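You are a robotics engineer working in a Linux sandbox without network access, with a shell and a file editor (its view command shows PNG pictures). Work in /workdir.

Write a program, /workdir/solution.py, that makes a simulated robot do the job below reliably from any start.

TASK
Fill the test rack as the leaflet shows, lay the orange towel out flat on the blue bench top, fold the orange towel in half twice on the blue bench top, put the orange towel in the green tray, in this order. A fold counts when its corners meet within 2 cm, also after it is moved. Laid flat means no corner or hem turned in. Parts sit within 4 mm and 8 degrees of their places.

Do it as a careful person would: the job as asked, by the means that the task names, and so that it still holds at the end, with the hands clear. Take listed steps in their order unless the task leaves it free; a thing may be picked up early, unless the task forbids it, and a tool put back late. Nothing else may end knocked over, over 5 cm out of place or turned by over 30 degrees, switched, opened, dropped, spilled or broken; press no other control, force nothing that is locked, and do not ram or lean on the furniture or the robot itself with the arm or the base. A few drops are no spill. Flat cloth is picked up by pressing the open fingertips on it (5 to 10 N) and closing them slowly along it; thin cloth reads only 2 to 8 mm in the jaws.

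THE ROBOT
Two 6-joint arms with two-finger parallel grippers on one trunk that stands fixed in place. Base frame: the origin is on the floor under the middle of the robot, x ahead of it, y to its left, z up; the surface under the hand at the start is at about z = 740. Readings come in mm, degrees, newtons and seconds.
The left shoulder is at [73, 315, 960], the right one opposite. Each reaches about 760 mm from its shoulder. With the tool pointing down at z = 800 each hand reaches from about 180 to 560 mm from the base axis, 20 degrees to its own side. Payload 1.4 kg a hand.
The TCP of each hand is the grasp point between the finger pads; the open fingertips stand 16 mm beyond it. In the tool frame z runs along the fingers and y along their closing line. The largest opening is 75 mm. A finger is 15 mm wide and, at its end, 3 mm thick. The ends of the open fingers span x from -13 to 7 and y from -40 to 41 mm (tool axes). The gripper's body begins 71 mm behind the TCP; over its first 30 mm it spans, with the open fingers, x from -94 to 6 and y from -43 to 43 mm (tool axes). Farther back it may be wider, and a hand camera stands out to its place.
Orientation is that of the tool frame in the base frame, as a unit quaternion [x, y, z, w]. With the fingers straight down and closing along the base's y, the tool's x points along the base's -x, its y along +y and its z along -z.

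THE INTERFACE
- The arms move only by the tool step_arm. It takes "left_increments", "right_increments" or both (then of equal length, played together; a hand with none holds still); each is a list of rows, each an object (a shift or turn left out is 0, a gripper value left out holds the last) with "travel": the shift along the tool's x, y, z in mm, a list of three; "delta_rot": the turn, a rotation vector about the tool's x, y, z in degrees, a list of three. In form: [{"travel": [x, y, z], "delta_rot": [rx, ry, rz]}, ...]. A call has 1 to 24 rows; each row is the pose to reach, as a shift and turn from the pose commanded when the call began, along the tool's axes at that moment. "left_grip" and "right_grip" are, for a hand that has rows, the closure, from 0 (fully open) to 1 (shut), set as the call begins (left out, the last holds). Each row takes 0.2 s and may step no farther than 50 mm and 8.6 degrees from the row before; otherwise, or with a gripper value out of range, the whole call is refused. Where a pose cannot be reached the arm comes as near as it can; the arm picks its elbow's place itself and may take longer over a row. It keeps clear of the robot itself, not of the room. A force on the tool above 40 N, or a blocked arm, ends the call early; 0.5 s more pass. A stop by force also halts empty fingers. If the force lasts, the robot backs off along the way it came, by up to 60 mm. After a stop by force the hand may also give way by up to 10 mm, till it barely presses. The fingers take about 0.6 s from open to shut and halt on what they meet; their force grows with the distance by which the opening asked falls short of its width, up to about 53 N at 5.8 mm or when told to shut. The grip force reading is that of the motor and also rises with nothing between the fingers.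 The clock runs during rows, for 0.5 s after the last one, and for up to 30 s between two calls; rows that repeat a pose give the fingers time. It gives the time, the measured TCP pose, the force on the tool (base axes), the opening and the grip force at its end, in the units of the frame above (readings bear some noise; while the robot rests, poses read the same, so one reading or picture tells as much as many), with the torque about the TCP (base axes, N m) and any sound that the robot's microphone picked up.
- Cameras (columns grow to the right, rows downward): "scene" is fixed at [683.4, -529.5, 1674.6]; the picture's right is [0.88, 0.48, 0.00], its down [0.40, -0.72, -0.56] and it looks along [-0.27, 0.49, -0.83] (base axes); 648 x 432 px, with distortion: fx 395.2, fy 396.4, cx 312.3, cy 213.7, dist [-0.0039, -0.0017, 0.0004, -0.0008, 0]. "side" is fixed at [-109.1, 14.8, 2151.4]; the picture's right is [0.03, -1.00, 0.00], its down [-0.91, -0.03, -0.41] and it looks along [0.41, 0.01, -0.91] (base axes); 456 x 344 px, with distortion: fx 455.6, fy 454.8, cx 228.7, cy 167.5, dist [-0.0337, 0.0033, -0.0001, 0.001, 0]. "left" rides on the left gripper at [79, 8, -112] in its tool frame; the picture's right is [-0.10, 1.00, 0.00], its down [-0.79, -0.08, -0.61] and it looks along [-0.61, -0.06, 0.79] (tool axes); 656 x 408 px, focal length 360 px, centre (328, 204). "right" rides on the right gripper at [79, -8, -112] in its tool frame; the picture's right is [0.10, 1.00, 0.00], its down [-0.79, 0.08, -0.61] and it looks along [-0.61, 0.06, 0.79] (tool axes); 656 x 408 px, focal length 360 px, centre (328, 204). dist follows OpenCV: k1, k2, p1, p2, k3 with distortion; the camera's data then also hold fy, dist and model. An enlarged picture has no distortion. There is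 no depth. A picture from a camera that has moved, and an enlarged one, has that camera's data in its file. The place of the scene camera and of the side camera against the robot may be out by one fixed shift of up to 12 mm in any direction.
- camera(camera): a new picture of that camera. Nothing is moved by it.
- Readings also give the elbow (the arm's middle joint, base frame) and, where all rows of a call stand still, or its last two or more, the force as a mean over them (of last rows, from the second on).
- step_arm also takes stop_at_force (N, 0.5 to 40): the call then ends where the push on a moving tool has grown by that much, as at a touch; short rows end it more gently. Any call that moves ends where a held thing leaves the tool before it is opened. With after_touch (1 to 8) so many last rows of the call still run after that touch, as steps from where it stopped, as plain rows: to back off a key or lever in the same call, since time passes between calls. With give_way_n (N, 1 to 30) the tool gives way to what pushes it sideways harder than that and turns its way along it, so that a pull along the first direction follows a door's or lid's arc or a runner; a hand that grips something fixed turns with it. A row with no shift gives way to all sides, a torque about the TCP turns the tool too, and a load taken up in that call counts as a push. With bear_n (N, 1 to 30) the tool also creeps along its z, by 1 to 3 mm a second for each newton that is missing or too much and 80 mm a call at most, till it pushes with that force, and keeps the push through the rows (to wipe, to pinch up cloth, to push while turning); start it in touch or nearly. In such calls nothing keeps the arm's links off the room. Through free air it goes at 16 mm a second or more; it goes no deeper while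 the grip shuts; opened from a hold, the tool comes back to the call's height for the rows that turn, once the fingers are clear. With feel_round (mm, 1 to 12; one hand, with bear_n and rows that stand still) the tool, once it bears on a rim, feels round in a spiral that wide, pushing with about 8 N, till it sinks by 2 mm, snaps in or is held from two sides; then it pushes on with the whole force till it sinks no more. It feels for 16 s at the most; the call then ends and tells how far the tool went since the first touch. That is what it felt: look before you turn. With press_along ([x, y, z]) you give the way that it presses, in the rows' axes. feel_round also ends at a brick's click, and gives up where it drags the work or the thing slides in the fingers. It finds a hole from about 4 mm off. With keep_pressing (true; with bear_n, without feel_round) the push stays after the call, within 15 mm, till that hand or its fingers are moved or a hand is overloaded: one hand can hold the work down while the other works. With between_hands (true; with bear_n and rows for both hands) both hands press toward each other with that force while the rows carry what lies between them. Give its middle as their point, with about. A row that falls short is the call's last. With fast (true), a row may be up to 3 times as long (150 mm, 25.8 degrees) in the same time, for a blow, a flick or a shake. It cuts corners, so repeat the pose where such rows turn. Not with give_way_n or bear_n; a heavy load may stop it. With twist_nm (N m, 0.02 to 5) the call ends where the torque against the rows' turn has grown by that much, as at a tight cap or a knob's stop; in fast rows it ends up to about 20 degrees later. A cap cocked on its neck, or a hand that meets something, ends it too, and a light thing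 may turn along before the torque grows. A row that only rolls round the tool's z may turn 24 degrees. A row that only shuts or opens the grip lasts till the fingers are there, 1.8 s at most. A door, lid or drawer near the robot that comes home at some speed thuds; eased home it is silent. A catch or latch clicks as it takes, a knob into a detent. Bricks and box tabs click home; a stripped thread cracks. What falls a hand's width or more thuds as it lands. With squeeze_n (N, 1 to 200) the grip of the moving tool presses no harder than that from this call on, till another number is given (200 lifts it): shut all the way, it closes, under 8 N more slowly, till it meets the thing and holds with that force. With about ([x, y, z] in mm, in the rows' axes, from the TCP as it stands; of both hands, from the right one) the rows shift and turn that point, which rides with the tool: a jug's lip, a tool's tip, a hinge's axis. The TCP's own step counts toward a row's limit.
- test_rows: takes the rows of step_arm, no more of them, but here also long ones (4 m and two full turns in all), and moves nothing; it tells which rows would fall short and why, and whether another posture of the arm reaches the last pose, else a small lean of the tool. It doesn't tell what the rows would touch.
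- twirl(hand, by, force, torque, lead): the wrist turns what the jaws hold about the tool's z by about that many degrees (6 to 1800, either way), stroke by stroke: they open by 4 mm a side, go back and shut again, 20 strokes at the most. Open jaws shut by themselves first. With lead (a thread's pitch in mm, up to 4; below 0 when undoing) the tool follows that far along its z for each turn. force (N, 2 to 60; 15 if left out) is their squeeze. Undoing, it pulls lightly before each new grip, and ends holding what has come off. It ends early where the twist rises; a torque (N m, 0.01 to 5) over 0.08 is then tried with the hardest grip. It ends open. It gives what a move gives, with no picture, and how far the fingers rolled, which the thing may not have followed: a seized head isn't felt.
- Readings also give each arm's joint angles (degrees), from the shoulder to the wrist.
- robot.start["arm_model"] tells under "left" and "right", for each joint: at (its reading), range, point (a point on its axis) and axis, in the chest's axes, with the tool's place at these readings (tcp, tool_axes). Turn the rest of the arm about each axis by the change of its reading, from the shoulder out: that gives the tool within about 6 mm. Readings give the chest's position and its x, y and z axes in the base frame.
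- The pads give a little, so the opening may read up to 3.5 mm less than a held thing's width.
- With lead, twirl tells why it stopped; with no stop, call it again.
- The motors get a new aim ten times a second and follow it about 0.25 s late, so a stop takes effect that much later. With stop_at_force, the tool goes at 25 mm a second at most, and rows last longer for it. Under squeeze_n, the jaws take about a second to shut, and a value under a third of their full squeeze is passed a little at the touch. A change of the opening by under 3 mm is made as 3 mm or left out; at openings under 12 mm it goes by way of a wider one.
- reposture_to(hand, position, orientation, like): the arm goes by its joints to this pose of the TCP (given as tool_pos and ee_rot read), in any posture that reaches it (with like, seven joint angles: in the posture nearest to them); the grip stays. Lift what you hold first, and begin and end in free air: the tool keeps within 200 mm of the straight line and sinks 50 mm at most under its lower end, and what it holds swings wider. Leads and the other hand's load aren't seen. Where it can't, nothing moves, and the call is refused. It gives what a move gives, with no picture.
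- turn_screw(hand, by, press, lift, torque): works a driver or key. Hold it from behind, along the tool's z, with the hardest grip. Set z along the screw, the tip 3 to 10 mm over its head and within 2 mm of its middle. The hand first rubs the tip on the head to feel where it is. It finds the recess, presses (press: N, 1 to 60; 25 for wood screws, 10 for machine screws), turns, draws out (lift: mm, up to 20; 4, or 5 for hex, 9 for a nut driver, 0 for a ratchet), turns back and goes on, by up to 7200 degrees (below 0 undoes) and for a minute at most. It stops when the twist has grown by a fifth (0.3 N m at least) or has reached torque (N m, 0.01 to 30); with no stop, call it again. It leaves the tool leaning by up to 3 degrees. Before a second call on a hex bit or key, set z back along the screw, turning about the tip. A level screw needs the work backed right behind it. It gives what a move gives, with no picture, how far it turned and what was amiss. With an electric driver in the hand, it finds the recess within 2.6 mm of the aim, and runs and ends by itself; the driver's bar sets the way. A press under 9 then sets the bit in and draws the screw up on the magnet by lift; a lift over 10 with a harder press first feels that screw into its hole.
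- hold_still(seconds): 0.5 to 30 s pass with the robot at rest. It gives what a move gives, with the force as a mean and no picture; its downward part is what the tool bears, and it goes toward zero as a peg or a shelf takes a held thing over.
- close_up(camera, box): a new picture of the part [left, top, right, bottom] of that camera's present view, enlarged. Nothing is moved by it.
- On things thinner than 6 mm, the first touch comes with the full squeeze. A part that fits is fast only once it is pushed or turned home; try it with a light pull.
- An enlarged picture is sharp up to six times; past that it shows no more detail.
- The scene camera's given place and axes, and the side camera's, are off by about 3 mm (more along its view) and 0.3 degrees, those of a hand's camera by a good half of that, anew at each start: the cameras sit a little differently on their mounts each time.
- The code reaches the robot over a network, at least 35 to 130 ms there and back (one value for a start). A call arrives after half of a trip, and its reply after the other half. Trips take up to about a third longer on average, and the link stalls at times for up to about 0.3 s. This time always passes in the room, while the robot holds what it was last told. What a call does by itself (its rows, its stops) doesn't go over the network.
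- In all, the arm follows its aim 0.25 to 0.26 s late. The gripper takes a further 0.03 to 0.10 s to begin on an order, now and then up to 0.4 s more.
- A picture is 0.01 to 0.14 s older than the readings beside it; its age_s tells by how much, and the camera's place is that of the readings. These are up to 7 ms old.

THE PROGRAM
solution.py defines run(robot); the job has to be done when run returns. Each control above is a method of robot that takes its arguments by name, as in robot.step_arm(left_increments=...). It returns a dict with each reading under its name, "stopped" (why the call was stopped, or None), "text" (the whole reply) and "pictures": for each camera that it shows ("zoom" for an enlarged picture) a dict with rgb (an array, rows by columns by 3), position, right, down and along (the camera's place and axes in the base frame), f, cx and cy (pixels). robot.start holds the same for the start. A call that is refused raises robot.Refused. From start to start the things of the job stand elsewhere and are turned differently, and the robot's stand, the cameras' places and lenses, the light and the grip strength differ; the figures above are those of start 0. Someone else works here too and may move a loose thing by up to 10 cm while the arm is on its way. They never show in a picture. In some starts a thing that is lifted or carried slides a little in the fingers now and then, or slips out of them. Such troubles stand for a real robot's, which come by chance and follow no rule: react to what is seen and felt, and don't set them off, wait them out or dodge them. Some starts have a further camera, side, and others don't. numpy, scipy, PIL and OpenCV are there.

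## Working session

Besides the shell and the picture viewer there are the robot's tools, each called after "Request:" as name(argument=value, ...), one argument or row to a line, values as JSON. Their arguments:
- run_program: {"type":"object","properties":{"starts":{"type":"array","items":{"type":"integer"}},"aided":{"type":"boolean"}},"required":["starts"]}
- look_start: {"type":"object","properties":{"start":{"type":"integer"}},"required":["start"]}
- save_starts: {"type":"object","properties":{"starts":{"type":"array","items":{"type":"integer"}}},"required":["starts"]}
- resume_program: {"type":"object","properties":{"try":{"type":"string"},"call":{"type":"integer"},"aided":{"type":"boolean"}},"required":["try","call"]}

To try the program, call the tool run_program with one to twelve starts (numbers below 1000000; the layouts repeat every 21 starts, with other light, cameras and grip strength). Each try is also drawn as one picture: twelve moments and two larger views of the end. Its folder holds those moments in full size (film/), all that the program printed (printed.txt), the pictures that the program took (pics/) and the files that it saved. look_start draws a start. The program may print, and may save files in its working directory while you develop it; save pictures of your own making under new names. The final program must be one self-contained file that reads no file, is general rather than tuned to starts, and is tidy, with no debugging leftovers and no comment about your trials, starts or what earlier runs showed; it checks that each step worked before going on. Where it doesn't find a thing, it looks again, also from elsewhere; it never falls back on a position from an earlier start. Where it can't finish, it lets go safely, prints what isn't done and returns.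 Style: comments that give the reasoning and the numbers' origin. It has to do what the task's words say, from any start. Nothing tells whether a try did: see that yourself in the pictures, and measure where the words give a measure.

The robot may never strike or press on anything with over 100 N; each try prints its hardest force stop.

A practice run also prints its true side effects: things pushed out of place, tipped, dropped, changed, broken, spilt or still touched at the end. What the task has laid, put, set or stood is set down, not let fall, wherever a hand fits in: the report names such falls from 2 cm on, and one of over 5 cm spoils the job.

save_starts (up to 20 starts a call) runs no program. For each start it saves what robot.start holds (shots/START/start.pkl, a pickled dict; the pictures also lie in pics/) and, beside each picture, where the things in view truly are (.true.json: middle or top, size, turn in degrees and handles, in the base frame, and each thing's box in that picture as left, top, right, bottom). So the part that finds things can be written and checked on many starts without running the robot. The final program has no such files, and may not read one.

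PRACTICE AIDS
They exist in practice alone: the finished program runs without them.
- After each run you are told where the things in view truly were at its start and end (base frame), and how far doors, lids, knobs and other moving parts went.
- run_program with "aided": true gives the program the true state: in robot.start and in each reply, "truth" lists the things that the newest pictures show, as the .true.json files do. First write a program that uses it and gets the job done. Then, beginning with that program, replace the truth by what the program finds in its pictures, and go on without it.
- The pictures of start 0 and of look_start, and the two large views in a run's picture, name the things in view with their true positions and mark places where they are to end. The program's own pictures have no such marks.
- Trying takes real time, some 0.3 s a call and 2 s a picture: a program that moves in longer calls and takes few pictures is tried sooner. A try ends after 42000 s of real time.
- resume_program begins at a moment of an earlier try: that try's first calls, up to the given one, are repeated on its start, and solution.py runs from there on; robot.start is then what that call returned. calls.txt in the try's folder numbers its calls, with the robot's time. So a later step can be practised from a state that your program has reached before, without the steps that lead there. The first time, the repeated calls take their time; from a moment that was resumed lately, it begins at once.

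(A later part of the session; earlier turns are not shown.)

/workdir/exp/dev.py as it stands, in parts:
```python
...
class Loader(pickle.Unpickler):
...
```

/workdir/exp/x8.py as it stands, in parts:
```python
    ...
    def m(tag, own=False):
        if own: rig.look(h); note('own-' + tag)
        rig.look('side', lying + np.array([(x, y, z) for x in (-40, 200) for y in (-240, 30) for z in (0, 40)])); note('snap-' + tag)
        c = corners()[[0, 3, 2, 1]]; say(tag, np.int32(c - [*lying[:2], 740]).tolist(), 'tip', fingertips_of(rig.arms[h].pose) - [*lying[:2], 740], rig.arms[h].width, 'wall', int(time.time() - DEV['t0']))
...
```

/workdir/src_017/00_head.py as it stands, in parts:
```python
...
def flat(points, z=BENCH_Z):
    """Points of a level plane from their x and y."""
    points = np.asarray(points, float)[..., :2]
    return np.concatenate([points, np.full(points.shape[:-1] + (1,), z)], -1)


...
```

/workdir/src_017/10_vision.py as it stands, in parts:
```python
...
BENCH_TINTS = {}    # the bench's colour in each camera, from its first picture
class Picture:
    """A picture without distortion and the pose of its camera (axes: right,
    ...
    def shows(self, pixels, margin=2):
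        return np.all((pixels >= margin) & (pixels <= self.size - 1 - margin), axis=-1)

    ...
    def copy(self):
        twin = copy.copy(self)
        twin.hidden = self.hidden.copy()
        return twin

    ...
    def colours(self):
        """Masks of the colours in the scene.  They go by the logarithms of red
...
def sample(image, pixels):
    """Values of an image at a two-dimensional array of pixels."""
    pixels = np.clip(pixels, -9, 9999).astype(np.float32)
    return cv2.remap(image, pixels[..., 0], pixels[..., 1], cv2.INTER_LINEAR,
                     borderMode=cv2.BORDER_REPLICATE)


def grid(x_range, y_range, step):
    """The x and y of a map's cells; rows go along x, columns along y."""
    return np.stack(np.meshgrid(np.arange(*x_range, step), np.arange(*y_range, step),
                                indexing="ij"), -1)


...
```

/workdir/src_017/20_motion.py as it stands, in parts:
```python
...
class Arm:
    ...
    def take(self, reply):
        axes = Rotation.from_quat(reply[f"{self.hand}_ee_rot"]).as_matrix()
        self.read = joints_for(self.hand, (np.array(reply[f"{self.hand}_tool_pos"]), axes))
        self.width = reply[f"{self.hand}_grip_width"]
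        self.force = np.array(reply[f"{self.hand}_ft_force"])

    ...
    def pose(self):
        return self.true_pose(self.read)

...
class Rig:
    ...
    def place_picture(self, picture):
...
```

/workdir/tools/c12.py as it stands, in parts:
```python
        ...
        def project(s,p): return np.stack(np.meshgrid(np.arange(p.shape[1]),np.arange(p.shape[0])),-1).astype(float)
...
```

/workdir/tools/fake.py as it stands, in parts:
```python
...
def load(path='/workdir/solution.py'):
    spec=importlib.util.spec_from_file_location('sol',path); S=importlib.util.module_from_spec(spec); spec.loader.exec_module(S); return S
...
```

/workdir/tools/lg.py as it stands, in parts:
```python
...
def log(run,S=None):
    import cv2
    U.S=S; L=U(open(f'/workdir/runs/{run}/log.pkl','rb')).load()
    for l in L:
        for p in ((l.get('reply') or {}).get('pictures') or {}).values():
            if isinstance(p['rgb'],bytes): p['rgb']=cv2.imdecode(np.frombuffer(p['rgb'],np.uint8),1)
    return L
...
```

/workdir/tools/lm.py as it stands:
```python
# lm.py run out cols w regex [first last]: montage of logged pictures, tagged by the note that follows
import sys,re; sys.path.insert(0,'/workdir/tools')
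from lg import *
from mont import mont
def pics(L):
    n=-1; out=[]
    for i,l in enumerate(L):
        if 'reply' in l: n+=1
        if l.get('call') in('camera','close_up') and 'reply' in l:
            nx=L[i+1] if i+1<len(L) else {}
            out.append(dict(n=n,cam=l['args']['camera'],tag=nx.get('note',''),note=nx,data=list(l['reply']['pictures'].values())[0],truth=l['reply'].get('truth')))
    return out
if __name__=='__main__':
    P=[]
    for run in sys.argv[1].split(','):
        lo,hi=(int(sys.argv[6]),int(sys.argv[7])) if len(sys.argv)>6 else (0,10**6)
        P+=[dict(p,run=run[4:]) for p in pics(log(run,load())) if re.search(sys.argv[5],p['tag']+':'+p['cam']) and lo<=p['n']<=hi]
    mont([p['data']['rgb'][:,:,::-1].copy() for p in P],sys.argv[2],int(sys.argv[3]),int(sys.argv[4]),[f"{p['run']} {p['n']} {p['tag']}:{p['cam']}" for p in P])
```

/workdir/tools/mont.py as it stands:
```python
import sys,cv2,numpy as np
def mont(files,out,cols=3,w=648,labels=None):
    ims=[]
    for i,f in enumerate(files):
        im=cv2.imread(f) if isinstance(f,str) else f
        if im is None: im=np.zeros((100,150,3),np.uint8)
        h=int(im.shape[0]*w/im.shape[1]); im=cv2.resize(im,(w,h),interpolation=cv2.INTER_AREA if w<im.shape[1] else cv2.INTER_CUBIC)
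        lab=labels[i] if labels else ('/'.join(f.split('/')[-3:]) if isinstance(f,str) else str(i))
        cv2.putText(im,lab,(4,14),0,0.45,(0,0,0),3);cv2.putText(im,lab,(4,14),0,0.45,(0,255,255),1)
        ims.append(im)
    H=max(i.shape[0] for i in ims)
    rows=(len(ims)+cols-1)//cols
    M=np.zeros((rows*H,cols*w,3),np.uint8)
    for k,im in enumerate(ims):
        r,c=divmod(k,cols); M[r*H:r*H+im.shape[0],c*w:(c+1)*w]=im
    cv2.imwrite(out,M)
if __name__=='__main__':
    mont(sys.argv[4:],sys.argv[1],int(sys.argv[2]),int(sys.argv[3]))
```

```bash
cd /workdir; cat src/00_head.py src/20_motion.py
```

```text
"""Fill the test rack, spread the towel, fold it twice and put it in the tray.

Lengths are in mm, angles in degrees, forces in N.  A pose is (position,
rotation matrix) in the base frame.
"""
import contextlib
import copy
import functools
import itertools

import cv2
import numpy as np
from scipy import ndimage
from scipy.optimize import least_squares
from scipy.spatial.transform import Rotation

BENCH_Z = 740.0                     # height of the bench top, from the brief
SIDE = {"left": 1, "right": -1}
OTHER = {"left": "right", "right": "left"}
UP = np.array([0.0, 0.0, 1.0])
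DOWN = np.diag([-1.0, 1.0, -1.0])   # fingers down, camera on the robot's side


class Trouble(Exception):
    """A step did not work; the text says what was seen or felt."""


# ---------------------------------------------------------------- geometry

def rot_x(angle):
    c, s = np.cos(np.radians(angle)), np.sin(np.radians(angle))
    return np.array([[1, 0, 0], [0, c, -s], [0, s, c]])


def rot_y(angle):
    c, s = np.cos(np.radians(angle)), np.sin(np.radians(angle))
    return np.array([[c, 0, s], [0, 1, 0], [-s, 0, c]])


def rot_z(angle):
    c, s = np.cos(np.radians(angle)), np.sin(np.radians(angle))
    return np.array([[c, -s, 0], [s, c, 0], [0, 0, 1]])


def turn(vector):
    """The matrix of a rotation vector."""
    return cv2.Rodrigues(np.radians(np.asarray(vector, float)))[0]


def turn_of(matrix):
    """The rotation vector of a matrix."""
    return Rotation.from_matrix(matrix).as_rotvec(degrees=True)


def norm(vectors):
    return np.linalg.norm(vectors, axis=-1)


def unit(vectors):
    vectors = np.asarray(vectors, float)
    return vectors / np.maximum(norm(vectors), 1e-9)[..., None]


def heading(vector):
    return np.degrees(np.arctan2(vector[1], vector[0]))


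def wrap(angle, period=360.0):
    return (angle + period / 2) % period - period / 2


def at_height(point, z):
    return np.array([point[0], point[1], z], float)


def flat(points, z=BENCH_Z):
    """Points of a level plane from their x and y."""
    points = np.asarray(points, float)[..., :2]
    return np.concatenate([points, np.full(points.shape[:-1] + (1,), z)], -1)


def placed(pose, points):
    """Points given in the frame of a pose, in the base frame."""
    return pose[0] + np.asarray(points, float) @ pose[1].T


def compose(outer, inner):
    return placed(outer, inner[0]), outer[1] @ inner[1]


def inverse(pose):
    return -pose[1].T @ pose[0], pose[1].T


def nudged(pose, change):
    """A pose shifted by change[:3] and turned about its origin by change[3:]."""
    return pose[0] + change[:3], turn(change[3:]) @ pose[1]


def shifted(pose, shift):
    return pose[0] + shift, pose[1]


def blend(first, second, part):
    return (first[0] + part * (second[0] - first[0]),
            turn(part * turn_of(second[1] @ first[1].T)) @ first[1])


def tool_axes(yaw, lean=0.0):
    """Tool axes with a level closing line; the camera looks towards `yaw`,
    and the fingers lean that way by `lean`."""
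    return rot_z(yaw) @ rot_y(-lean) @ DOWN


# -------------------------------------------------------------- kinematics
# Link lengths and joint ranges are those of robot.start["arm_model"].  The six
# angles are counted alike for both arms: swing, shoulder, elbow, wrist pitch,
# wrist side tilt, roll.

UPPER_ARM = 264.0
FOREARM = np.array([245.0, 0.0, 60.0])
WRIST = 74.0
HAND = np.array([44.0, 0.0, 166.3])     # wrist centre to TCP, tool axes
# The ranges, less a margin for the joints' offsets and lag; the elbow also
# keeps off its stretched position at 14 degrees, where it is hard to control.
JOINT_LOW = np.array([-130, -70, 34, -83, -75, -112.0])
JOINT_HIGH = np.array([130, 112, 168, 83, 75, 112.0])


def shoulder(hand):
    return np.array([60.0, 300.0 * SIDE[hand], 960.0])


def chain(hand, q):
    """Shoulder, elbow, wrist pitch axis and wrist centre, and the tool's axes."""
    axes = rot_z(q[0])
    points = [shoulder(hand) + 20 * axes[:, 0]]
    for angle, link in ((q[1], UPPER_ARM * UP), (q[2] - 90, FOREARM), (q[3] - 90, -WRIST * UP)):
        axes = axes @ rot_y(angle)
        points.append(points[-1] + axes @ link)
    return points, axes @ rot_x(q[4]) @ rot_z(q[5]) @ DOWN


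def forward(hand, q):
    points, axes = chain(hand, q)
    return points[-1] + axes @ HAND, axes


def joints_for(hand, pose):
    """Joint angles for a pose, elbow up; a pose too far away gives a
    stretched elbow, which within_range refuses."""
    wrist = pose[0] - pose[1] @ HAND - shoulder(hand)
    swing = heading(wrist)
    m = rot_z(-swing) @ pose[1] @ DOWN
    pitch = np.degrees(np.arctan2(m[0, 2], m[2, 2]))
    tilt = np.degrees(np.arcsin(np.clip(-m[1, 2], -1, 1)))
    roll = np.degrees(np.arctan2(m[1, 0], m[1, 1]))
    out, _, up = [norm(wrist[:2]) - 20, 0, wrist[2]] + WRIST * rot_y(pitch)[:, 2]
    fore = norm(FOREARM)
    cosine = (out ** 2 + up ** 2 - UPPER_ARM ** 2 - fore ** 2) / (2 * UPPER_ARM * fore)
    bend = np.arccos(np.clip(cosine, -1, 1))
    lift = np.degrees(np.arctan2(out, up)
                      - np.arctan2(fore * np.sin(bend), UPPER_ARM + fore * np.cos(bend)))
    elbow = np.degrees(bend + np.arctan2(FOREARM[2], FOREARM[0]))
    return np.array([swing, lift, elbow, pitch + 180 - lift - elbow, tilt, roll])


def within_range(q, margin=0.0):
    return bool(np.all(q > JOINT_LOW + margin) and np.all(q < JOINT_HIGH - margin))


# ------------------------------------------------------------------ motion

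MAX_OPENING = 75.0
ROW_TRAVEL, ROW_TURN = 48.0, 8.3    # just inside the limits of a row
# Friction keeps each joint behind its command by about this much (command
# minus reading); the figures are brought up to date after each free move.
FRICTION_LAG = np.array([0.4, 1.1, 0.7, 0.55, 0.6, 0.7])
# The expected size of an arm's errors: an offset for each joint (the brief's
# 2 to 6 degrees lie in the wrist), the shift and the turn of its camera on the
# mount, and the shift of the TCP in a middle posture ("some millimetres").
ARM_ERRORS = np.array([0.5, 0.7, 0.7, 3, 2.5, 3] + [1.5, 1.2, 2.5] + [0.2] * 3 + [4] * 3)
MIDDLE_POSTURE = np.array([0, 20, 100, 60, 0, 0.0])


def line(start, end, step=40.0):
    """Poses along a straight line, at most `step` apart."""
    count = int(max(norm(end[0] - start[0]) / step,
                    norm(turn_of(end[1] @ start[1].T)) / (step / 6), 1) + 0.999)
    return [blend(start, end, (k + 1) / count) for k in range(count)]


def swing(hand, start, end):
    """Poses between two others by way of the joints, which keeps them within
    reach; the height changes evenly."""
    first, last = joints_for(hand, start), joints_for(hand, end)
    count = int(max(norm(end[0] - start[0]) / 40, abs(last - first).max() / 7, 1) + 0.999)
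    poses = []
    for part in np.arange(1, count + 1) / count:
        point, axes = forward(hand, first + part * (last - first))
        poses.append((at_height(point, start[0][2] + part * (end[0][2] - start[0][2])), axes))
    return poses


def eased(path):
    """The path with its last step slowed.  A sudden stop throws the soft
    joints on by a few millimetres, and friction holds them there."""
    return path[:-1] + [blend(path[-2], path[-1], part) for part in (0.5, 0.8, 0.95, 1, 1)]


class Arm:
    """What an arm was told, what it reads, and how far its readings are out.

    `aim` is the pose last commanded, in the robot's own terms.  `goal` and
    `pose` are where the hand should be and is, in the room.
    """

    def __init__(self, hand, start):
        self.hand = hand
        self.set_errors(np.zeros(len(ARM_ERRORS)))
        self.lag = np.array([-FRICTION_LAG, 0 * FRICTION_LAG, FRICTION_LAG])
        self.way = np.zeros(6, int)     # how each joint last turned: -1, 0 or 1
        self.held = None                # an item, with its pose in the tool frame
        self.astray = False             # whether the robot has changed the aim by itself
        self.take(start)
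        self.target = self.read
        self.aim = forward(hand, self.read)
        self.view = Picture(hand, start["pictures"][hand])      # stands for any whole picture
        self.mount = compose(inverse(self.aim), self.view.read_pose)
        hide_hand(self.view, self)

    def take(self, reply):
        axes = Rotation.from_quat(reply[f"{self.hand}_ee_rot"]).as_matrix()
        self.read = joints_for(self.hand, (np.array(reply[f"{self.hand}_tool_pos"]), axes))
        self.width = reply[f"{self.hand}_grip_width"]
        self.force = np.array(reply[f"{self.hand}_ft_force"])

    def set_errors(self, errors):
        self.errors = errors
        self.shift = (errors[12:] + forward(self.hand, MIDDLE_POSTURE)[0]
                      - forward(self.hand, MIDDLE_POSTURE + errors[:6])[0])

    def true_pose(self, read):
        return shifted(forward(self.hand, read + self.errors[:6]), self.shift)

    def reading_for(self, pose):
        return joints_for(self.hand, shifted(pose, -self.shift)) - self.errors[:6]

    def reading_at(self, picture):
        return joints_for(self.hand, compose(picture.read_pose, inverse(self.mount)))

    @property
    def true_mount(self):
        return nudged(self.mount, self.errors[6:12])

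    @property
    def pose(self):
        return self.true_pose(self.read)

    @property
    def goal(self):
        return self.true_pose(self.target)

    def reaches(self, pose, margin=0.0):
        return within_range(self.reading_for(pose), margin)

    def lead(self, target):
        """The aim that brings the joints to `target`: each is led by its lag."""
        moving = abs(target - self.target) > 0.03
        self.way = np.where(moving, np.sign(target - self.target), self.way).astype(int)
        self.target = target
        return forward(self.hand, target + self.lag[self.way + 1, range(6)])

    def rebase(self):
        """Count the next move from where the joints are, not where they should be."""
        self.target, self.way = self.read, 0 * self.way

    def learn_lag(self, before):
        """A joint that has just turned freely shows its lag in that direction."""
        lag = joints_for(self.hand, self.aim) - self.read
        for joint in np.nonzero((self.read - before) * self.way > 0.25)[0]:
            if abs(lag[joint]) < 2 * FRICTION_LAG[joint] + 0.3:
                known = self.lag[self.way[joint] + 1]
                known[joint] += 0.35 * (lag[joint] - known[joint])


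class Rig:
    """The robot's controls in terms of true poses."""

    def __init__(self, robot):
        self.robot = robot
        self.arms = {hand: Arm(hand, robot.start) for hand in SIDE}
        self.fixed = {name: Picture(name, data) for name, data in robot.start["pictures"].items()
                      if name not in SIDE}
        self.fixed_errors = {name: np.zeros(6) for name in self.fixed}
        self.reply = robot.start

    def order(self, control, **arguments):
        try:
            self.reply = control(**arguments)
        except self.robot.Refused as refusal:
            raise Trouble(f"a move was refused: {refusal}") from refusal
        for arm in self.arms.values():
            arm.take(self.reply)

    def jump(self, hand, pose):
        """Go to a pose by the joints.  This also makes the aim known again
        after a call that has changed it by itself."""
        arm = self.arms[hand]
        arm.rebase()
        aim = arm.lead(arm.reading_for(pose))
        q, side = joints_for(hand, aim).tolist(), SIDE[hand]
        self.order(self.robot.reposture_to, hand=hand, position=aim[0].tolist(),
                   orientation=Rotation.from_matrix(aim[1]).as_quat().tolist(),
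                   like=[-side * q[0], q[1], 0, q[2], q[3], 90 + side * q[4], side * q[5]])
        arm.aim, arm.astray = aim, False

    def play(self, paths, free=True, **options):
        """Take the hands along their lists of poses, all in the same time.
        `free` says that they touch nothing on the way."""
        count = max(len(path) for path in paths.values())
        arms = [self.arms[hand] for hand in paths]
        rows = [[arm.aim for arm in arms]]
        for k in range(count):
            aims = [arm.lead(arm.reading_for(path[min(k, len(path) - 1)]))
                    for arm, path in zip(arms, paths.values())]
            pairs = list(zip(rows[-1], aims))
            parts = int(max(max(norm(b[0] - a[0]) / ROW_TRAVEL,
                                norm(turn_of(b[1] @ a[1].T)) / ROW_TURN) for a, b in pairs)) + 1
            rows += [[blend(a, b, (n + 1) / parts) for a, b in pairs] for n in range(parts)]
        before = [arm.read for arm in arms]
        for first in range(1, len(rows), 24):
            self.send(arms, rows[first:first + 24], options)
        if free:
            for arm, read in zip(arms, before):
                arm.learn_lag(read)

    def send(self, arms, rows, options):
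        increments = {}
        for arm, aims in zip(arms, zip(*rows)):
            steps = [compose(inverse(arm.aim), aim) for aim in aims]
            increments[f"{arm.hand}_increments"] = [
                {"travel": shift.tolist(), "delta_rot": turn_of(axes).tolist()} for shift, axes in steps]
            arm.aim = aims[-1]
        self.order(self.robot.step_arm, **increments, **options)
        if self.reply["stopped"] or "out of reach" in self.reply["text"]:
            for arm in arms:
                arm.astray = True
            # A row that falls only a little short does no harm.
            if self.reply["stopped"] or any(abs(joints_for(arm.hand, arm.aim) - arm.read).max() > 8 for arm in arms):
                for arm in arms:
                    arm.target, arm.aim = arm.read, forward(arm.hand, arm.read)
                raise Trouble(f"a move ended early: {self.reply['stopped'] or 'out of reach'}")

    def move(self, hand, *poses, step=40.0, **options):
        """Go through the poses along straight lines."""
        path = [self.arms[hand].goal]
        for pose in poses:
            path += line(path[-1], pose, step)
        self.play({hand: eased(path)[1:]}, **options)

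    def grip(self, hands, opening, rows=1, **options):
        grips = {f"{hand}_grip": 1 - opening / MAX_OPENING for hand in hands}
        self.play({hand: [self.arms[hand].goal] * rows for hand in hands}, False, **grips, **options)

    def place_picture(self, picture):
        if picture.camera in SIDE:
            arm = self.arms[picture.camera]
            picture.pose = compose(arm.true_pose(arm.reading_at(picture)), arm.true_mount)
            if not picture.hidden.any():
                hide_hand(picture, arm)
        else:
            picture.pose = nudged(picture.read_pose, self.fixed_errors[picture.camera])
        return picture

    def look(self, camera, points=None):
        """A new picture with its camera's true pose, enlarged to the given
        points if they fill only a part of it."""
        if points is not None:
            if camera in SIDE:
                arm = self.arms[camera]
                whole, arm.view.pose = arm.view, compose(arm.pose, arm.true_mount)
            else:
                whole = self.place_picture(self.fixed[camera])
            pixels = whole.project(points)
            size = np.maximum(np.ptp(pixels, axis=0), whole.size / 6)
            size = whole.size * min((size / whole.size).max(), 1)
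            corner = np.clip((pixels.min(0) + pixels.max(0) - size) / 2, 0, whole.size - size)
            if size[0] < 0.9 * whole.size[0]:
                reply = self.robot.close_up(camera=camera, box=[int(v) for v in (*corner, *(corner + size))])
                return self.place_picture(Picture(camera, reply["pictures"]["zoom"]))
        return self.place_picture(Picture(camera, self.robot.camera(camera=camera)["pictures"][camera]))


# --------------------------------------------------------------- clearance

# The robot's own parts, as far as test_rows keeps the hands off them.
CHEST = np.array([[-75, -445, 815], [160, 445, 860]])   # the plate that carries the arms
SHOULDER_RADIUS, SHOULDER_TOP = 70.0, 1040.0


def finger_points(opening, side):
    """Points all over a finger, in the tool frame.  It is a wedge that grows
    from the tip, as given in the brief, to the gripper's body."""
    return np.array([(x, side * (opening / 2 + thick * (3 + 26 * part)), 16 - 87 * part)
                     for part in np.linspace(0, 1, 9)
                     for x in np.linspace(-13 - 81 * part, 7, 3 + int(8 * part))
                     for thick in (0, 1)])


@functools.cache
def hand_points(opening):
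    """Points all over a hand: the fingers, the body, the camera on its stalk."""
    body = [(x, y, z) for x in (-94, -60, -25, 6) for y in (-43, 0, 43) for z in (-71, -120, -170)]
    camera = [(x, y, z) for x in (35, 62, 96) for y in (-24, 24) for z in (-95, -130)]
    return np.concatenate([finger_points(opening, -1), finger_points(opening, 1), body, camera])


def hide_hand(picture, arm):
    """Mark where a hand's camera sees its own fingers and their rail."""
    rail = [(x, y, z) for x in (-94, 10) for y in (-62, 62) for z in (-58, -110)]
    for points in (finger_points(arm.width, -1), finger_points(arm.width, 1), rail):
        picture.hide(points, 0.9, arm.true_mount)


def box_distance(points, box):
    return norm(np.maximum(np.maximum(box[0] - points, points - box[1]), 0))


def column_distance(points, radius, top, square=False):
    """Distance to an upright column whose axis passes through the origin."""
    beside = np.maximum(abs(points[:, :2]) - radius, 0) if square else points[:, :2]
    beside = np.maximum(norm(beside) - (0 if square else radius), 0)
    return np.hypot(beside, np.maximum(points[:, 2] - top, 0))


def body_distance(hand, points):
    return np.minimum(box_distance(points, CHEST), column_distance(
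        points - flat(shoulder(hand), 0), SHOULDER_RADIUS, SHOULDER_TOP))


def arm_balls(hand, pose):
    """Middles and radii of balls that cover an arm and its hand."""
    joints = np.array(chain(hand, joints_for(hand, pose))[0])
    links = np.concatenate([np.linspace(a, b, count) for a, b, count in zip(joints, joints[1:], (4, 6, 3))])
    hand = np.array([(0, 0, 0, 20), (-20, 0, -40, 42), (-25, 0, -95, 55), (-62, 0, -95, 55), (79, 0, -112, 28)])
    return np.concatenate([links, placed(pose, hand[:, :3])]), np.append(np.full(len(links), 48), hand[:, 3])


def arms_apart(poses):
    """The gap between the arms when the hands have these poses."""
    (left, left_radii), (right, right_radii) = (arm_balls(hand, poses[hand]) for hand in SIDE)
    return (norm(left[:, None] - right) - left_radii[:, None] - right_radii).min()
```

```bash
cd /workdir/tools; cat > j1.py <<'EOF'
from lm import *
import cv2,pickle,glob
# j1.py run cpfile regex : rectified own-camera views
def calibrated(run,cp):
    S=load(); S.say=lambda *a:None; S.note=lambda *a,**k:None
    L=log(run,S); c=S.Loader(open(cp,'rb')).load(); b=c['bench']; S.BENCH_TINTS.update(c['tints']); rig=b.rig
    P=pics(L); k=0; last=None
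    for l in L:
        if 'reply' in l and 'left_grip_width' in l['reply']: last=l['reply']
        if l.get('call') in('camera','close_up') and 'reply' in l: P[k]['last']=last; k+=1
    def pic(p):
        [a.take(p['last']) for a in rig.arms.values()]; return rig.place_picture(S.Picture(p['cam'],p['data']))
    return S,b,P,pic
if __name__=='__main__':
    S,b,P,pic=calibrated(sys.argv[1],sys.argv[2]); ims=[];lab=[]
    for p in P:
        if not re.search(sys.argv[3],p['tag']): continue
        q=pic(p); im=q.rgb[:,:,::-1].copy()
        t=[t for t in p['truth'] if t['name']=='orange towel'][0]
        for c in t['own_corners']: cv2.circle(im,tuple(np.int32(q.project(c)).tolist()),3,(255,0,255),-1)
        im[cv2.Canny(q.hidden,50,100)>0]=(0,255,0)
        im[cv2.Canny(np.uint8(q.colours['orange']*255),50,100)>0]=(255,255,255)
        ims.append(im); lab.append(p['tag']); print(p['tag'],q.pose[0],t['own_corners'])
    mont(ims,'/workdir/v/p.png',3,620,lab)
EOF
python3 j1.py 036_start115 /workdir/runs/017_start115/cp175.pkl own-
```

```text
own-top [ 296.4   73.6 1008. ] [[311.0, 275.0, 743.0], [330.0, 43.0, 860.0], [330.0, 27.0, 892.0], [302.0, 274.0, 748.0]]
own-end135 [292. 147. 910.] [[311.0, 275.0, 743.0], [325.0, 119.0, 765.0], [326.0, 102.0, 793.0], [302.0, 274.0, 748.0]]
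own-end125 [291.4 156.8 908.9] [[311.0, 275.0, 743.0], [324.0, 129.0, 765.0], [327.0, 110.0, 794.0], [302.0, 274.0, 748.0]]
own-end115 [290.7 167.4 908.3] [[311.0, 275.0, 743.0], [325.0, 140.0, 765.0], [327.0, 121.0, 793.0], [302.0, 274.0, 748.0]]
own-end105 [291.3 177.1 908. ] [[311.0, 275.0, 743.0], [325.0, 150.0, 765.0], [327.0, 132.0, 792.0], [302.0, 274.0, 748.0]]
own-end95 [291.9 186.2 908.8] [[311.0, 275.0, 743.0], [325.0, 159.0, 765.0], [328.0, 141.0, 794.0], [302.0, 274.0, 748.0]]
own-end85 [292.2 197.5 908.4] [[311.0, 275.0, 743.0], [324.0, 171.0, 765.0], [328.0, 152.0, 793.0], [302.0, 274.0, 748.0]]
```

View /workdir/v/p.png

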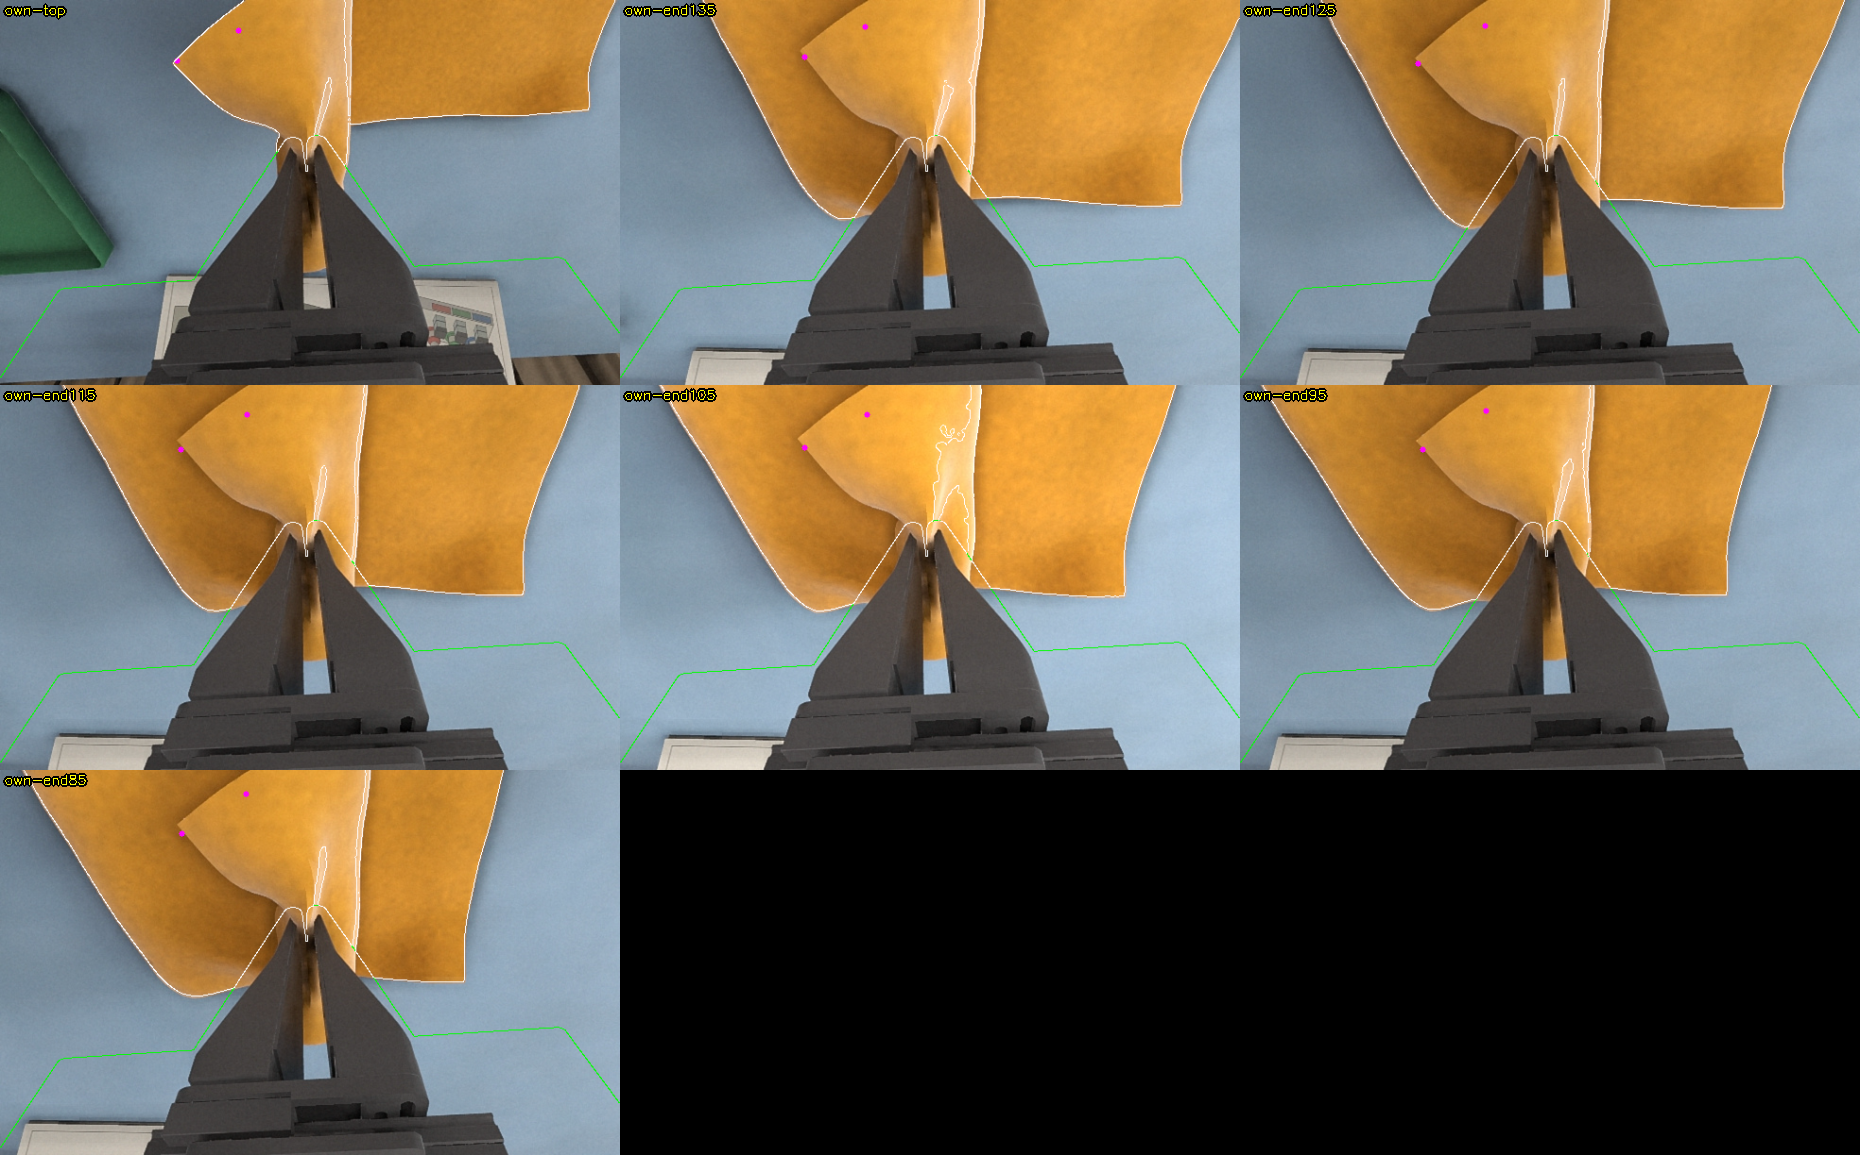

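```bash
cd /workdir/tools; cat > j2.py <<'EOF'
from j1 import *
S,b,P,pic=calibrated(sys.argv[1],sys.argv[2]); ims=[];lab=[]
t=[t for t in P[1]['truth'] if t['name']=='orange towel'][0]
ly=np.array([302,274.])
G=S.grid((ly[0]-30,ly[0]+170),(ly[1]-280,ly[1]+50),1)[:,::-1]
for p in P:
    if not re.search(sys.argv[3],p['tag']) or 'top' in p['tag']: continue
    q=pic(p); out=[]
    for z,f in ((745,np.max),(755,np.min)):
        px=q.project(S.flat(G,z)); m=(S.sample(q.colours['orange'],px)>.5)&q.shows(px)
        out.append([int(f(G[k][m[k]][:,1])-ly[1]) if m[k].any() else None for k in (40,60,80,100,120,140,160)])
    im=S.sample(q.rgb,px)[::-1,:,::-1].copy(); ims.append(im); lab.append(p['tag']); print(p['tag'],*out)
mont(ims,'/workdir/v/p.png',4,420,lab)
EOF
python3 j2.py 036_start115 /workdir/runs/017_start115/cp175.pkl 'own-|snap-'
```

```text
own-end135 [None, -23, 5, 4, 5, 7, 14] [None, -218, -216, -215, -214, -210, -201]
snap-end135 [-113, 3, 3, 2, 3, 13, -40] [-218, -218, -218, -217, -216, -215, -213]
own-end125 [None, -10, 5, 4, 4, 7, 13] [-209, -208, -206, -205, -203, -199, -193]
snap-end125 [-103, -108, -113, 2, 3, 13, -39] [-208, -208, -206, -206, -204, -200, -198]
own-end115 [-211, 3, 5, 4, 4, 6, 12] [-206, -205, -203, -202, -200, -197, -191]
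snap-end115 [-92, -98, -102, -95, 3, 13, -39] [-205, -205, -204, -203, -202, -199, -197]
own-end105 [-200, 4, 4, 3, 3, 5, 10] [-204, -203, -201, -199, -198, -195, -188]
snap-end105 [-81, -87, -91, -84, 3, 13, -39] [-204, -204, -203, -202, -200, -198, -196]
own-end95 [-205, 4, 4, 3, 3, 5, 9] [-203, -201, -199, -198, -195, -192, -185]
snap-end95 [-70, -75, -82, -72, -27, 13, -39] [-200, -201, -200, -199, -198, -196, -194]
own-end85 [-192, 3, 3, 2, 3, 4, 7] [-191, -189, -188, -186, -183, -180, -173]
snap-end85 [-57, -53, -69, -59, -55, 13, -39] [-188, -188, -187, -186, -185, -182, -180]
snap-up [-85, -86, -74, 2, 3, 12, -38] [-188, -188, -187, -186, -184, -182, -180]
snap-brushed [27, 27, 29, 28, 29, 30, 23] [-187, -188, -186, -186, -184, -182, -180]
```

View /workdir/v/p.png

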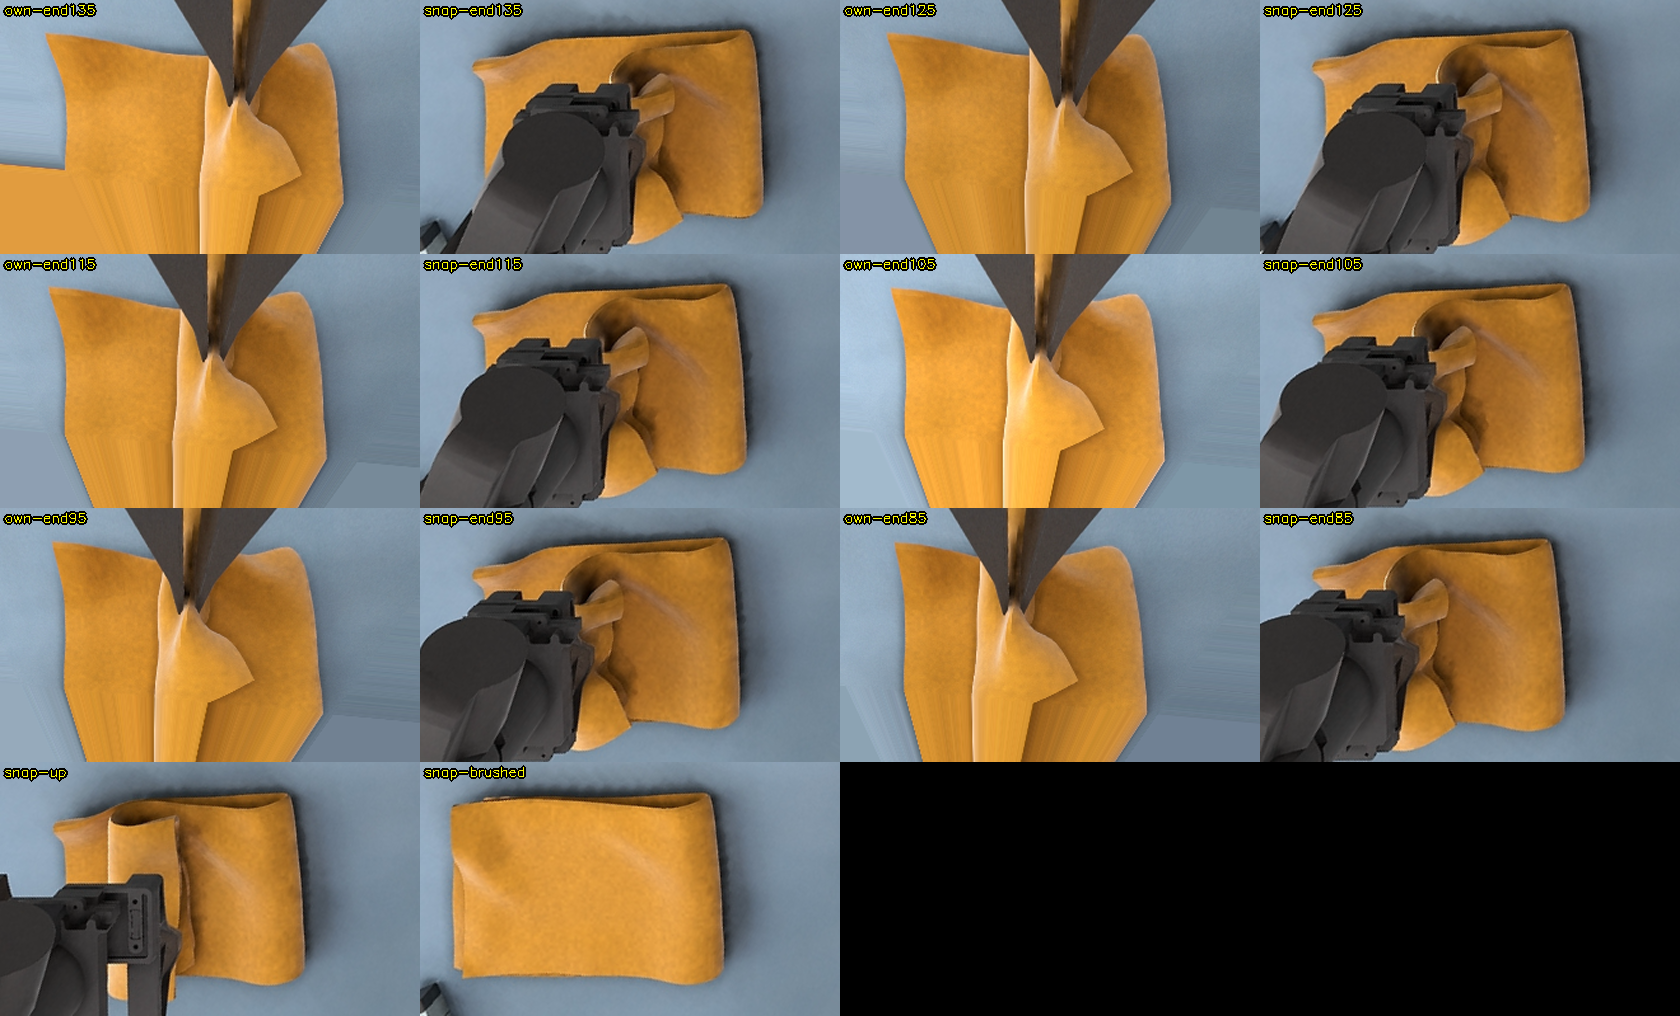

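```bash
cd /workdir/tools; cat i3.py; python3 i3.py 034; grep -h "RECT fold2\|RECT tray" ../runs/034_start*/say.txt | cut -c1-220
```

```text
import re,glob,numpy as np,sys
np.set_printoptions(precision=0,suppress=True)
def arr(s): return np.array(eval(s[s.find('[['):s.find(']]')+2]),float)
def vs(s): return [np.array(v.split(),float) for v in re.findall(r'\[([-\d. ]+)\]',s.split('] ',1)[1].split('true')[0])]
I=lambda v:np.int32(np.round(v)).tolist()
for r in sorted(glob.glob('/workdir/runs/'+sys.argv[1]+'*')):
    L=open(r+'/say.txt').read().split('\n')
    for i,l in enumerate(L):
        if '] lying ' in l:
            tu=[x for x in L[:i] if '] turning' in x][-1]; w=re.findall(r"', ([\d.]+),",[x for x in L[:i] if 'closed' in x][-1]); st=[x for x in L[:i] if 'STEP' in x][-1].split()[-2:]
            nx=lambda k:([x for x in L[i:i+60] if k in x] or [None])[0]
            c0=arr(tu); o=np.argsort(c0[:,1]); (B2,T2),(B1,T1)=[sorted(p,key=lambda k:c0[k,2]) for p in (o[:2],o[2:])]
            t=vs(tu)[1]; ly=vs(l)[1]; c1=arr(l); hk=arr(nx('snap hook')); f=arr(nx('snap fold2')); tr=nx('snap tray'); k=[B1,T1,T2,B2]
            print(r[-3:],st,w,'turning T2,B2',I(c0[[T2,B2],:2]-t),'lying B1,T1',I(c1[[B1,T1],:2]-ly),'moved',I((c1-c0)[B1,:2]))
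            print('     hook',I(hk[k]-[*ly,740]),'\n     end ',I(f[k]-[*ly,740]))
            if tr: g=arr(tr)[k]; print('     tray',I(g-[*g[1,:2],740]))
126 ['3', '0'] ['8.5'] turning T2,B2 [[-4, 0], [22, 14]] lying B1,T1 [[12, 0], [0, -2]] moved [-5, -17]
     hook [[12, 0, 3], [0, -2, 7], [-8, -84, 43], [0, -86, 26]] 
     end  [[12, 0, 3], [0, -2, 7], [-2, 20, 6], [0, -4, 27]]
     tray [[2, -4, 7], [0, 0, 12], [0, 13, 17], [21, -7, 32]]
128 ['3', '16'] ['8.4'] turning T2,B2 [[-6, 7], [3, -1]] lying B1,T1 [[10, -8], [0, 0]] moved [-5, -27]
     hook [[10, -8, 3], [0, 0, 9], [-18, -87, 44], [-4, -108, 26]] 
     end  [[10, -8, 3], [0, -1, 4], [-20, 17, 3], [-16, 7, 19]]
     tray [[-7, 0, 7], [0, 0, 12], [-13, 18, 11], [-11, 4, 28]]
129 ['6', '9'] ['8.8'] turning T2,B2 [[31, -3], [6, -1]] lying B1,T1 [[1, 2], [-10, -20]] moved [-5, -17]
     hook [[1, 2, 3], [-10, -20, 8], [33, -112, 32], [-1, -100, 24]] 
     end  [[1, 2, 3], [-10, -20, 9], [29, -52, 51], [-4, -58, 37]]
     tray [[6, 33, 7], [0, 0, 13], [55, 71, 7], [9, 32, 13]]
130 ['6', '9'] ['7.4'] turning T2,B2 [[30, 3], [2, -1]] lying B1,T1 [[2, 0], [27, 4]] moved [-9, -27]
     hook [[2, 0, 3], [27, 4, 9], [23, -97, 32], [-4, -106, 18]] 
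     end  [[2, 0, 3], [27, 4, 8], [19, 28, 3], [-13, 11, 8]]
     tray [[-25, 7, 21], [0, 0, 13], [11, 25, 12], [-3, 16, 20]]
131 ['6', '16'] ['7.9'] turning T2,B2 [[30, 7], [4, -2]] lying B1,T1 [[7, 6], [-1, -6]] moved [-2, -14]
     hook [[7, 6, 3], [-1, -6, 12], [18, -109, 33], [-2, -101, 30]] 
     end  [[7, 6, 3], [-1, -6, 12], [32, 42, 3], [6, 12, 18]]
132 ['6', '9'] ['7.9'] turning T2,B2 [[28, 4], [4, 0]] lying B1,T1 [[2, 4], [28, 6]] moved [-9, -25]
     hook [[2, 4, 3], [28, 6, 11], [22, -86, 32], [0, -100, 15]] 
     end  [[2, 4, 3], [28, 6, 8], [20, 29, 3], [-12, 14, 9]]
     tray [[-18, 7, 22], [0, 0, 13], [8, 23, 11], [-16, 9, 28]]
133 ['6', '9'] ['7.4'] turning T2,B2 [[34, -8], [0, 0]] lying B1,T1 [[0, 0], [-8, -12]] moved [-13, -29]
     hook [[0, 0, 3], [-8, -12, 7], [4, -110, 32], [0, -110, 27]] 
     end  [[0, 0, 3], [-8, -12, 7], [18, 32, 3], [-16, 2, 10]]
134 ['3', '0'] ['7.9'] turning T2,B2 [[6, -5], [1, -1]] lying B1,T1 [[-2, 2], [-9, -9]] moved [-8, -22]
     hook [[-2, 2, 3], [-9, -9, 12], [6, -105, 35], [0, -100, 28]] 
     end  [[-2, 3, 3], [-10, -8, 12], [4, 32, 19], [-5, 0, 21]]
136 ['6', '16'] ['7.5'] turning T2,B2 [[12, 18], [5, -1]] lying B1,T1 [[2, 2], [28, 15]] moved [-4, -15]
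     hook [[2, 2, 3], [28, 15, 5], [8, -95, 35], [4, -108, 26]] 
     end  [[3, 2, 3], [28, 15, 5], [16, 9, 17], [4, -9, 20]]
     tray [[-33, -5, 7], [0, 0, 13], [-12, -16, 18], [-21, -32, 24]]
137 ['3', '0'] ['7.9'] turning T2,B2 [[32, -12], [4, 0]] lying B1,T1 [[1, 2], [-4, -12]] moved [-8, -20]
     hook [[1, 2, 6], [-4, -12, 10], [36, -95, 31], [4, -97, 25]] 
     end  [[1, 2, 5], [-4, -12, 9], [37, 27, 3], [-4, -6, 14]]
[414 828s] RECT fold2 [378. 187.] 0 [149. 219.] area 0.279 open 0.27 stack [[9, -3, 3], [-4, 16, 6], [-3, -5, 7], [-2, -8, 27]] cyc [13 24 21 13] max 24
[440 883s] RECT tray [ 523.  -337.6] 7 [157.8 220.9] area 0.282 open 0.26 stack [[-3, -4, 7], [-5, 0, 12], [-5, 12, 17], [15, -7, 32]] cyc [19 29 13  4] max 29
[452 890s] RECT fold2 [354.1 266. ] 5 [162.3 219.7] area 0.298 open 0.3 stack [[16, -11, 3], [-14, 13, 3], [7, -4, 4], [-9, 3, 19]] cyc [29 11 27 11] max 39
[481 949s] RECT tray [ 465. -198.] 0 [155. 233.] area 0.306 open 0.27 stack [[0, -5, 7], [-5, 12, 11], [7, -5, 12], [-3, -1, 28]] cyc [ 5 14 22  7] max 22
[430 890s] RECT fold2 [362.7 171.6] 1 [164.7 198.6] area 0.261 open 0.25 stack [[-3, 33, 3], [-14, 11, 9], [-8, -26, 37], [25, -19, 51]] cyc [60 33 49 24] max 60
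[459 949s] RECT tray [ 464.6 -300.2] -4 [168.1 236.4] area 0.317 open 0.3 stack [[-11, -1, 7], [37, 37, 7], [-8, -2, 13], [-17, -34, 13]] cyc [ 3 60 89 33] max 90
[392 751s] RECT fold2 [426.7 190.5] 2 [165.2 218.3] area 0.306 open 0.29 stack [[-6, -10, 3], [10, 17, 3], [-21, 0, 8], [18, -6, 8]] cyc [18 36 25 25] max 41
[421 813s] RECT tray [ 571.4 -299.5] 3 [171.6 219.5] area 0.313 open 0.29 stack [[15, 13, 12], [4, -12, 13], [1, 4, 20], [-20, -5, 21]] cyc [23 16 27 25] max 40
[433 845s] RECT fold2 [378.4 174.5] -2 [157.8 232.1] area 0.289 open 0.27 stack [[-4, -7, 3], [21, 28, 3], [-12, -19, 12], [-5, -1, 18]] cyc [ 6 39 58 14] max 58
[470 959s] RECT fold2 [422.2 190.9] 3 [165.6 222.7] area 0.31 open 0.31 stack [[-7, -9, 3], [9, 15, 3], [18, -7, 8], [-21, 0, 9]] cyc [17 34 24 26] max 41
[498 1018s] RECT tray [ 568.2 -342.5] 3 [168.5 228.8] area 0.306 open 0.29 stack [[14, 13, 11], [6, -9, 13], [-11, -2, 22], [-9, 0, 28]] cyc [ 2 27 24 19] max 31
[489 991s] RECT fold2 [409. 191.] 0 [155. 235.] area 0.303 open 0.29 stack [[1, -6, 3], [20, 27, 3], [-7, -18, 7], [-14, -3, 10]] cyc [15 45 52 14] max 52
[375 739s] RECT fold2 [432. 187.] 0 [145. 227.] area 0.263 open 0.27 stack [[1, -3, 3], [-6, -14, 12], [7, 25, 19], [-1, -6, 21]] cyc [ 4 33 42 13] max 42
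[433 859s] RECT fold2 [361.9 174.7] -1 [152.7 221.9] area 0.292 open 0.29 stack [[-9, -2, 3], [15, 10, 5], [3, 4, 17], [-8, -13, 20]] cyc [11 21 13 28] max 34
[466 926s] RECT tray [ 472. -300.] 0 [169. 225.] area 0.317 open 0.28 stack [[-16, 8, 7], [16, 13, 13], [4, -2, 18], [-4, -18, 24]] cyc [29 18 20 33] max 38
[634 1267s] RECT fold2 [384. 185.] 0 [157. 227.] area 0.281 open 0.29 stack [[29, 24, 3], [-6, 0, 5], [-11, -14, 9], [-11, -8, 14]] cyc [56 14  9 52] max 57
```

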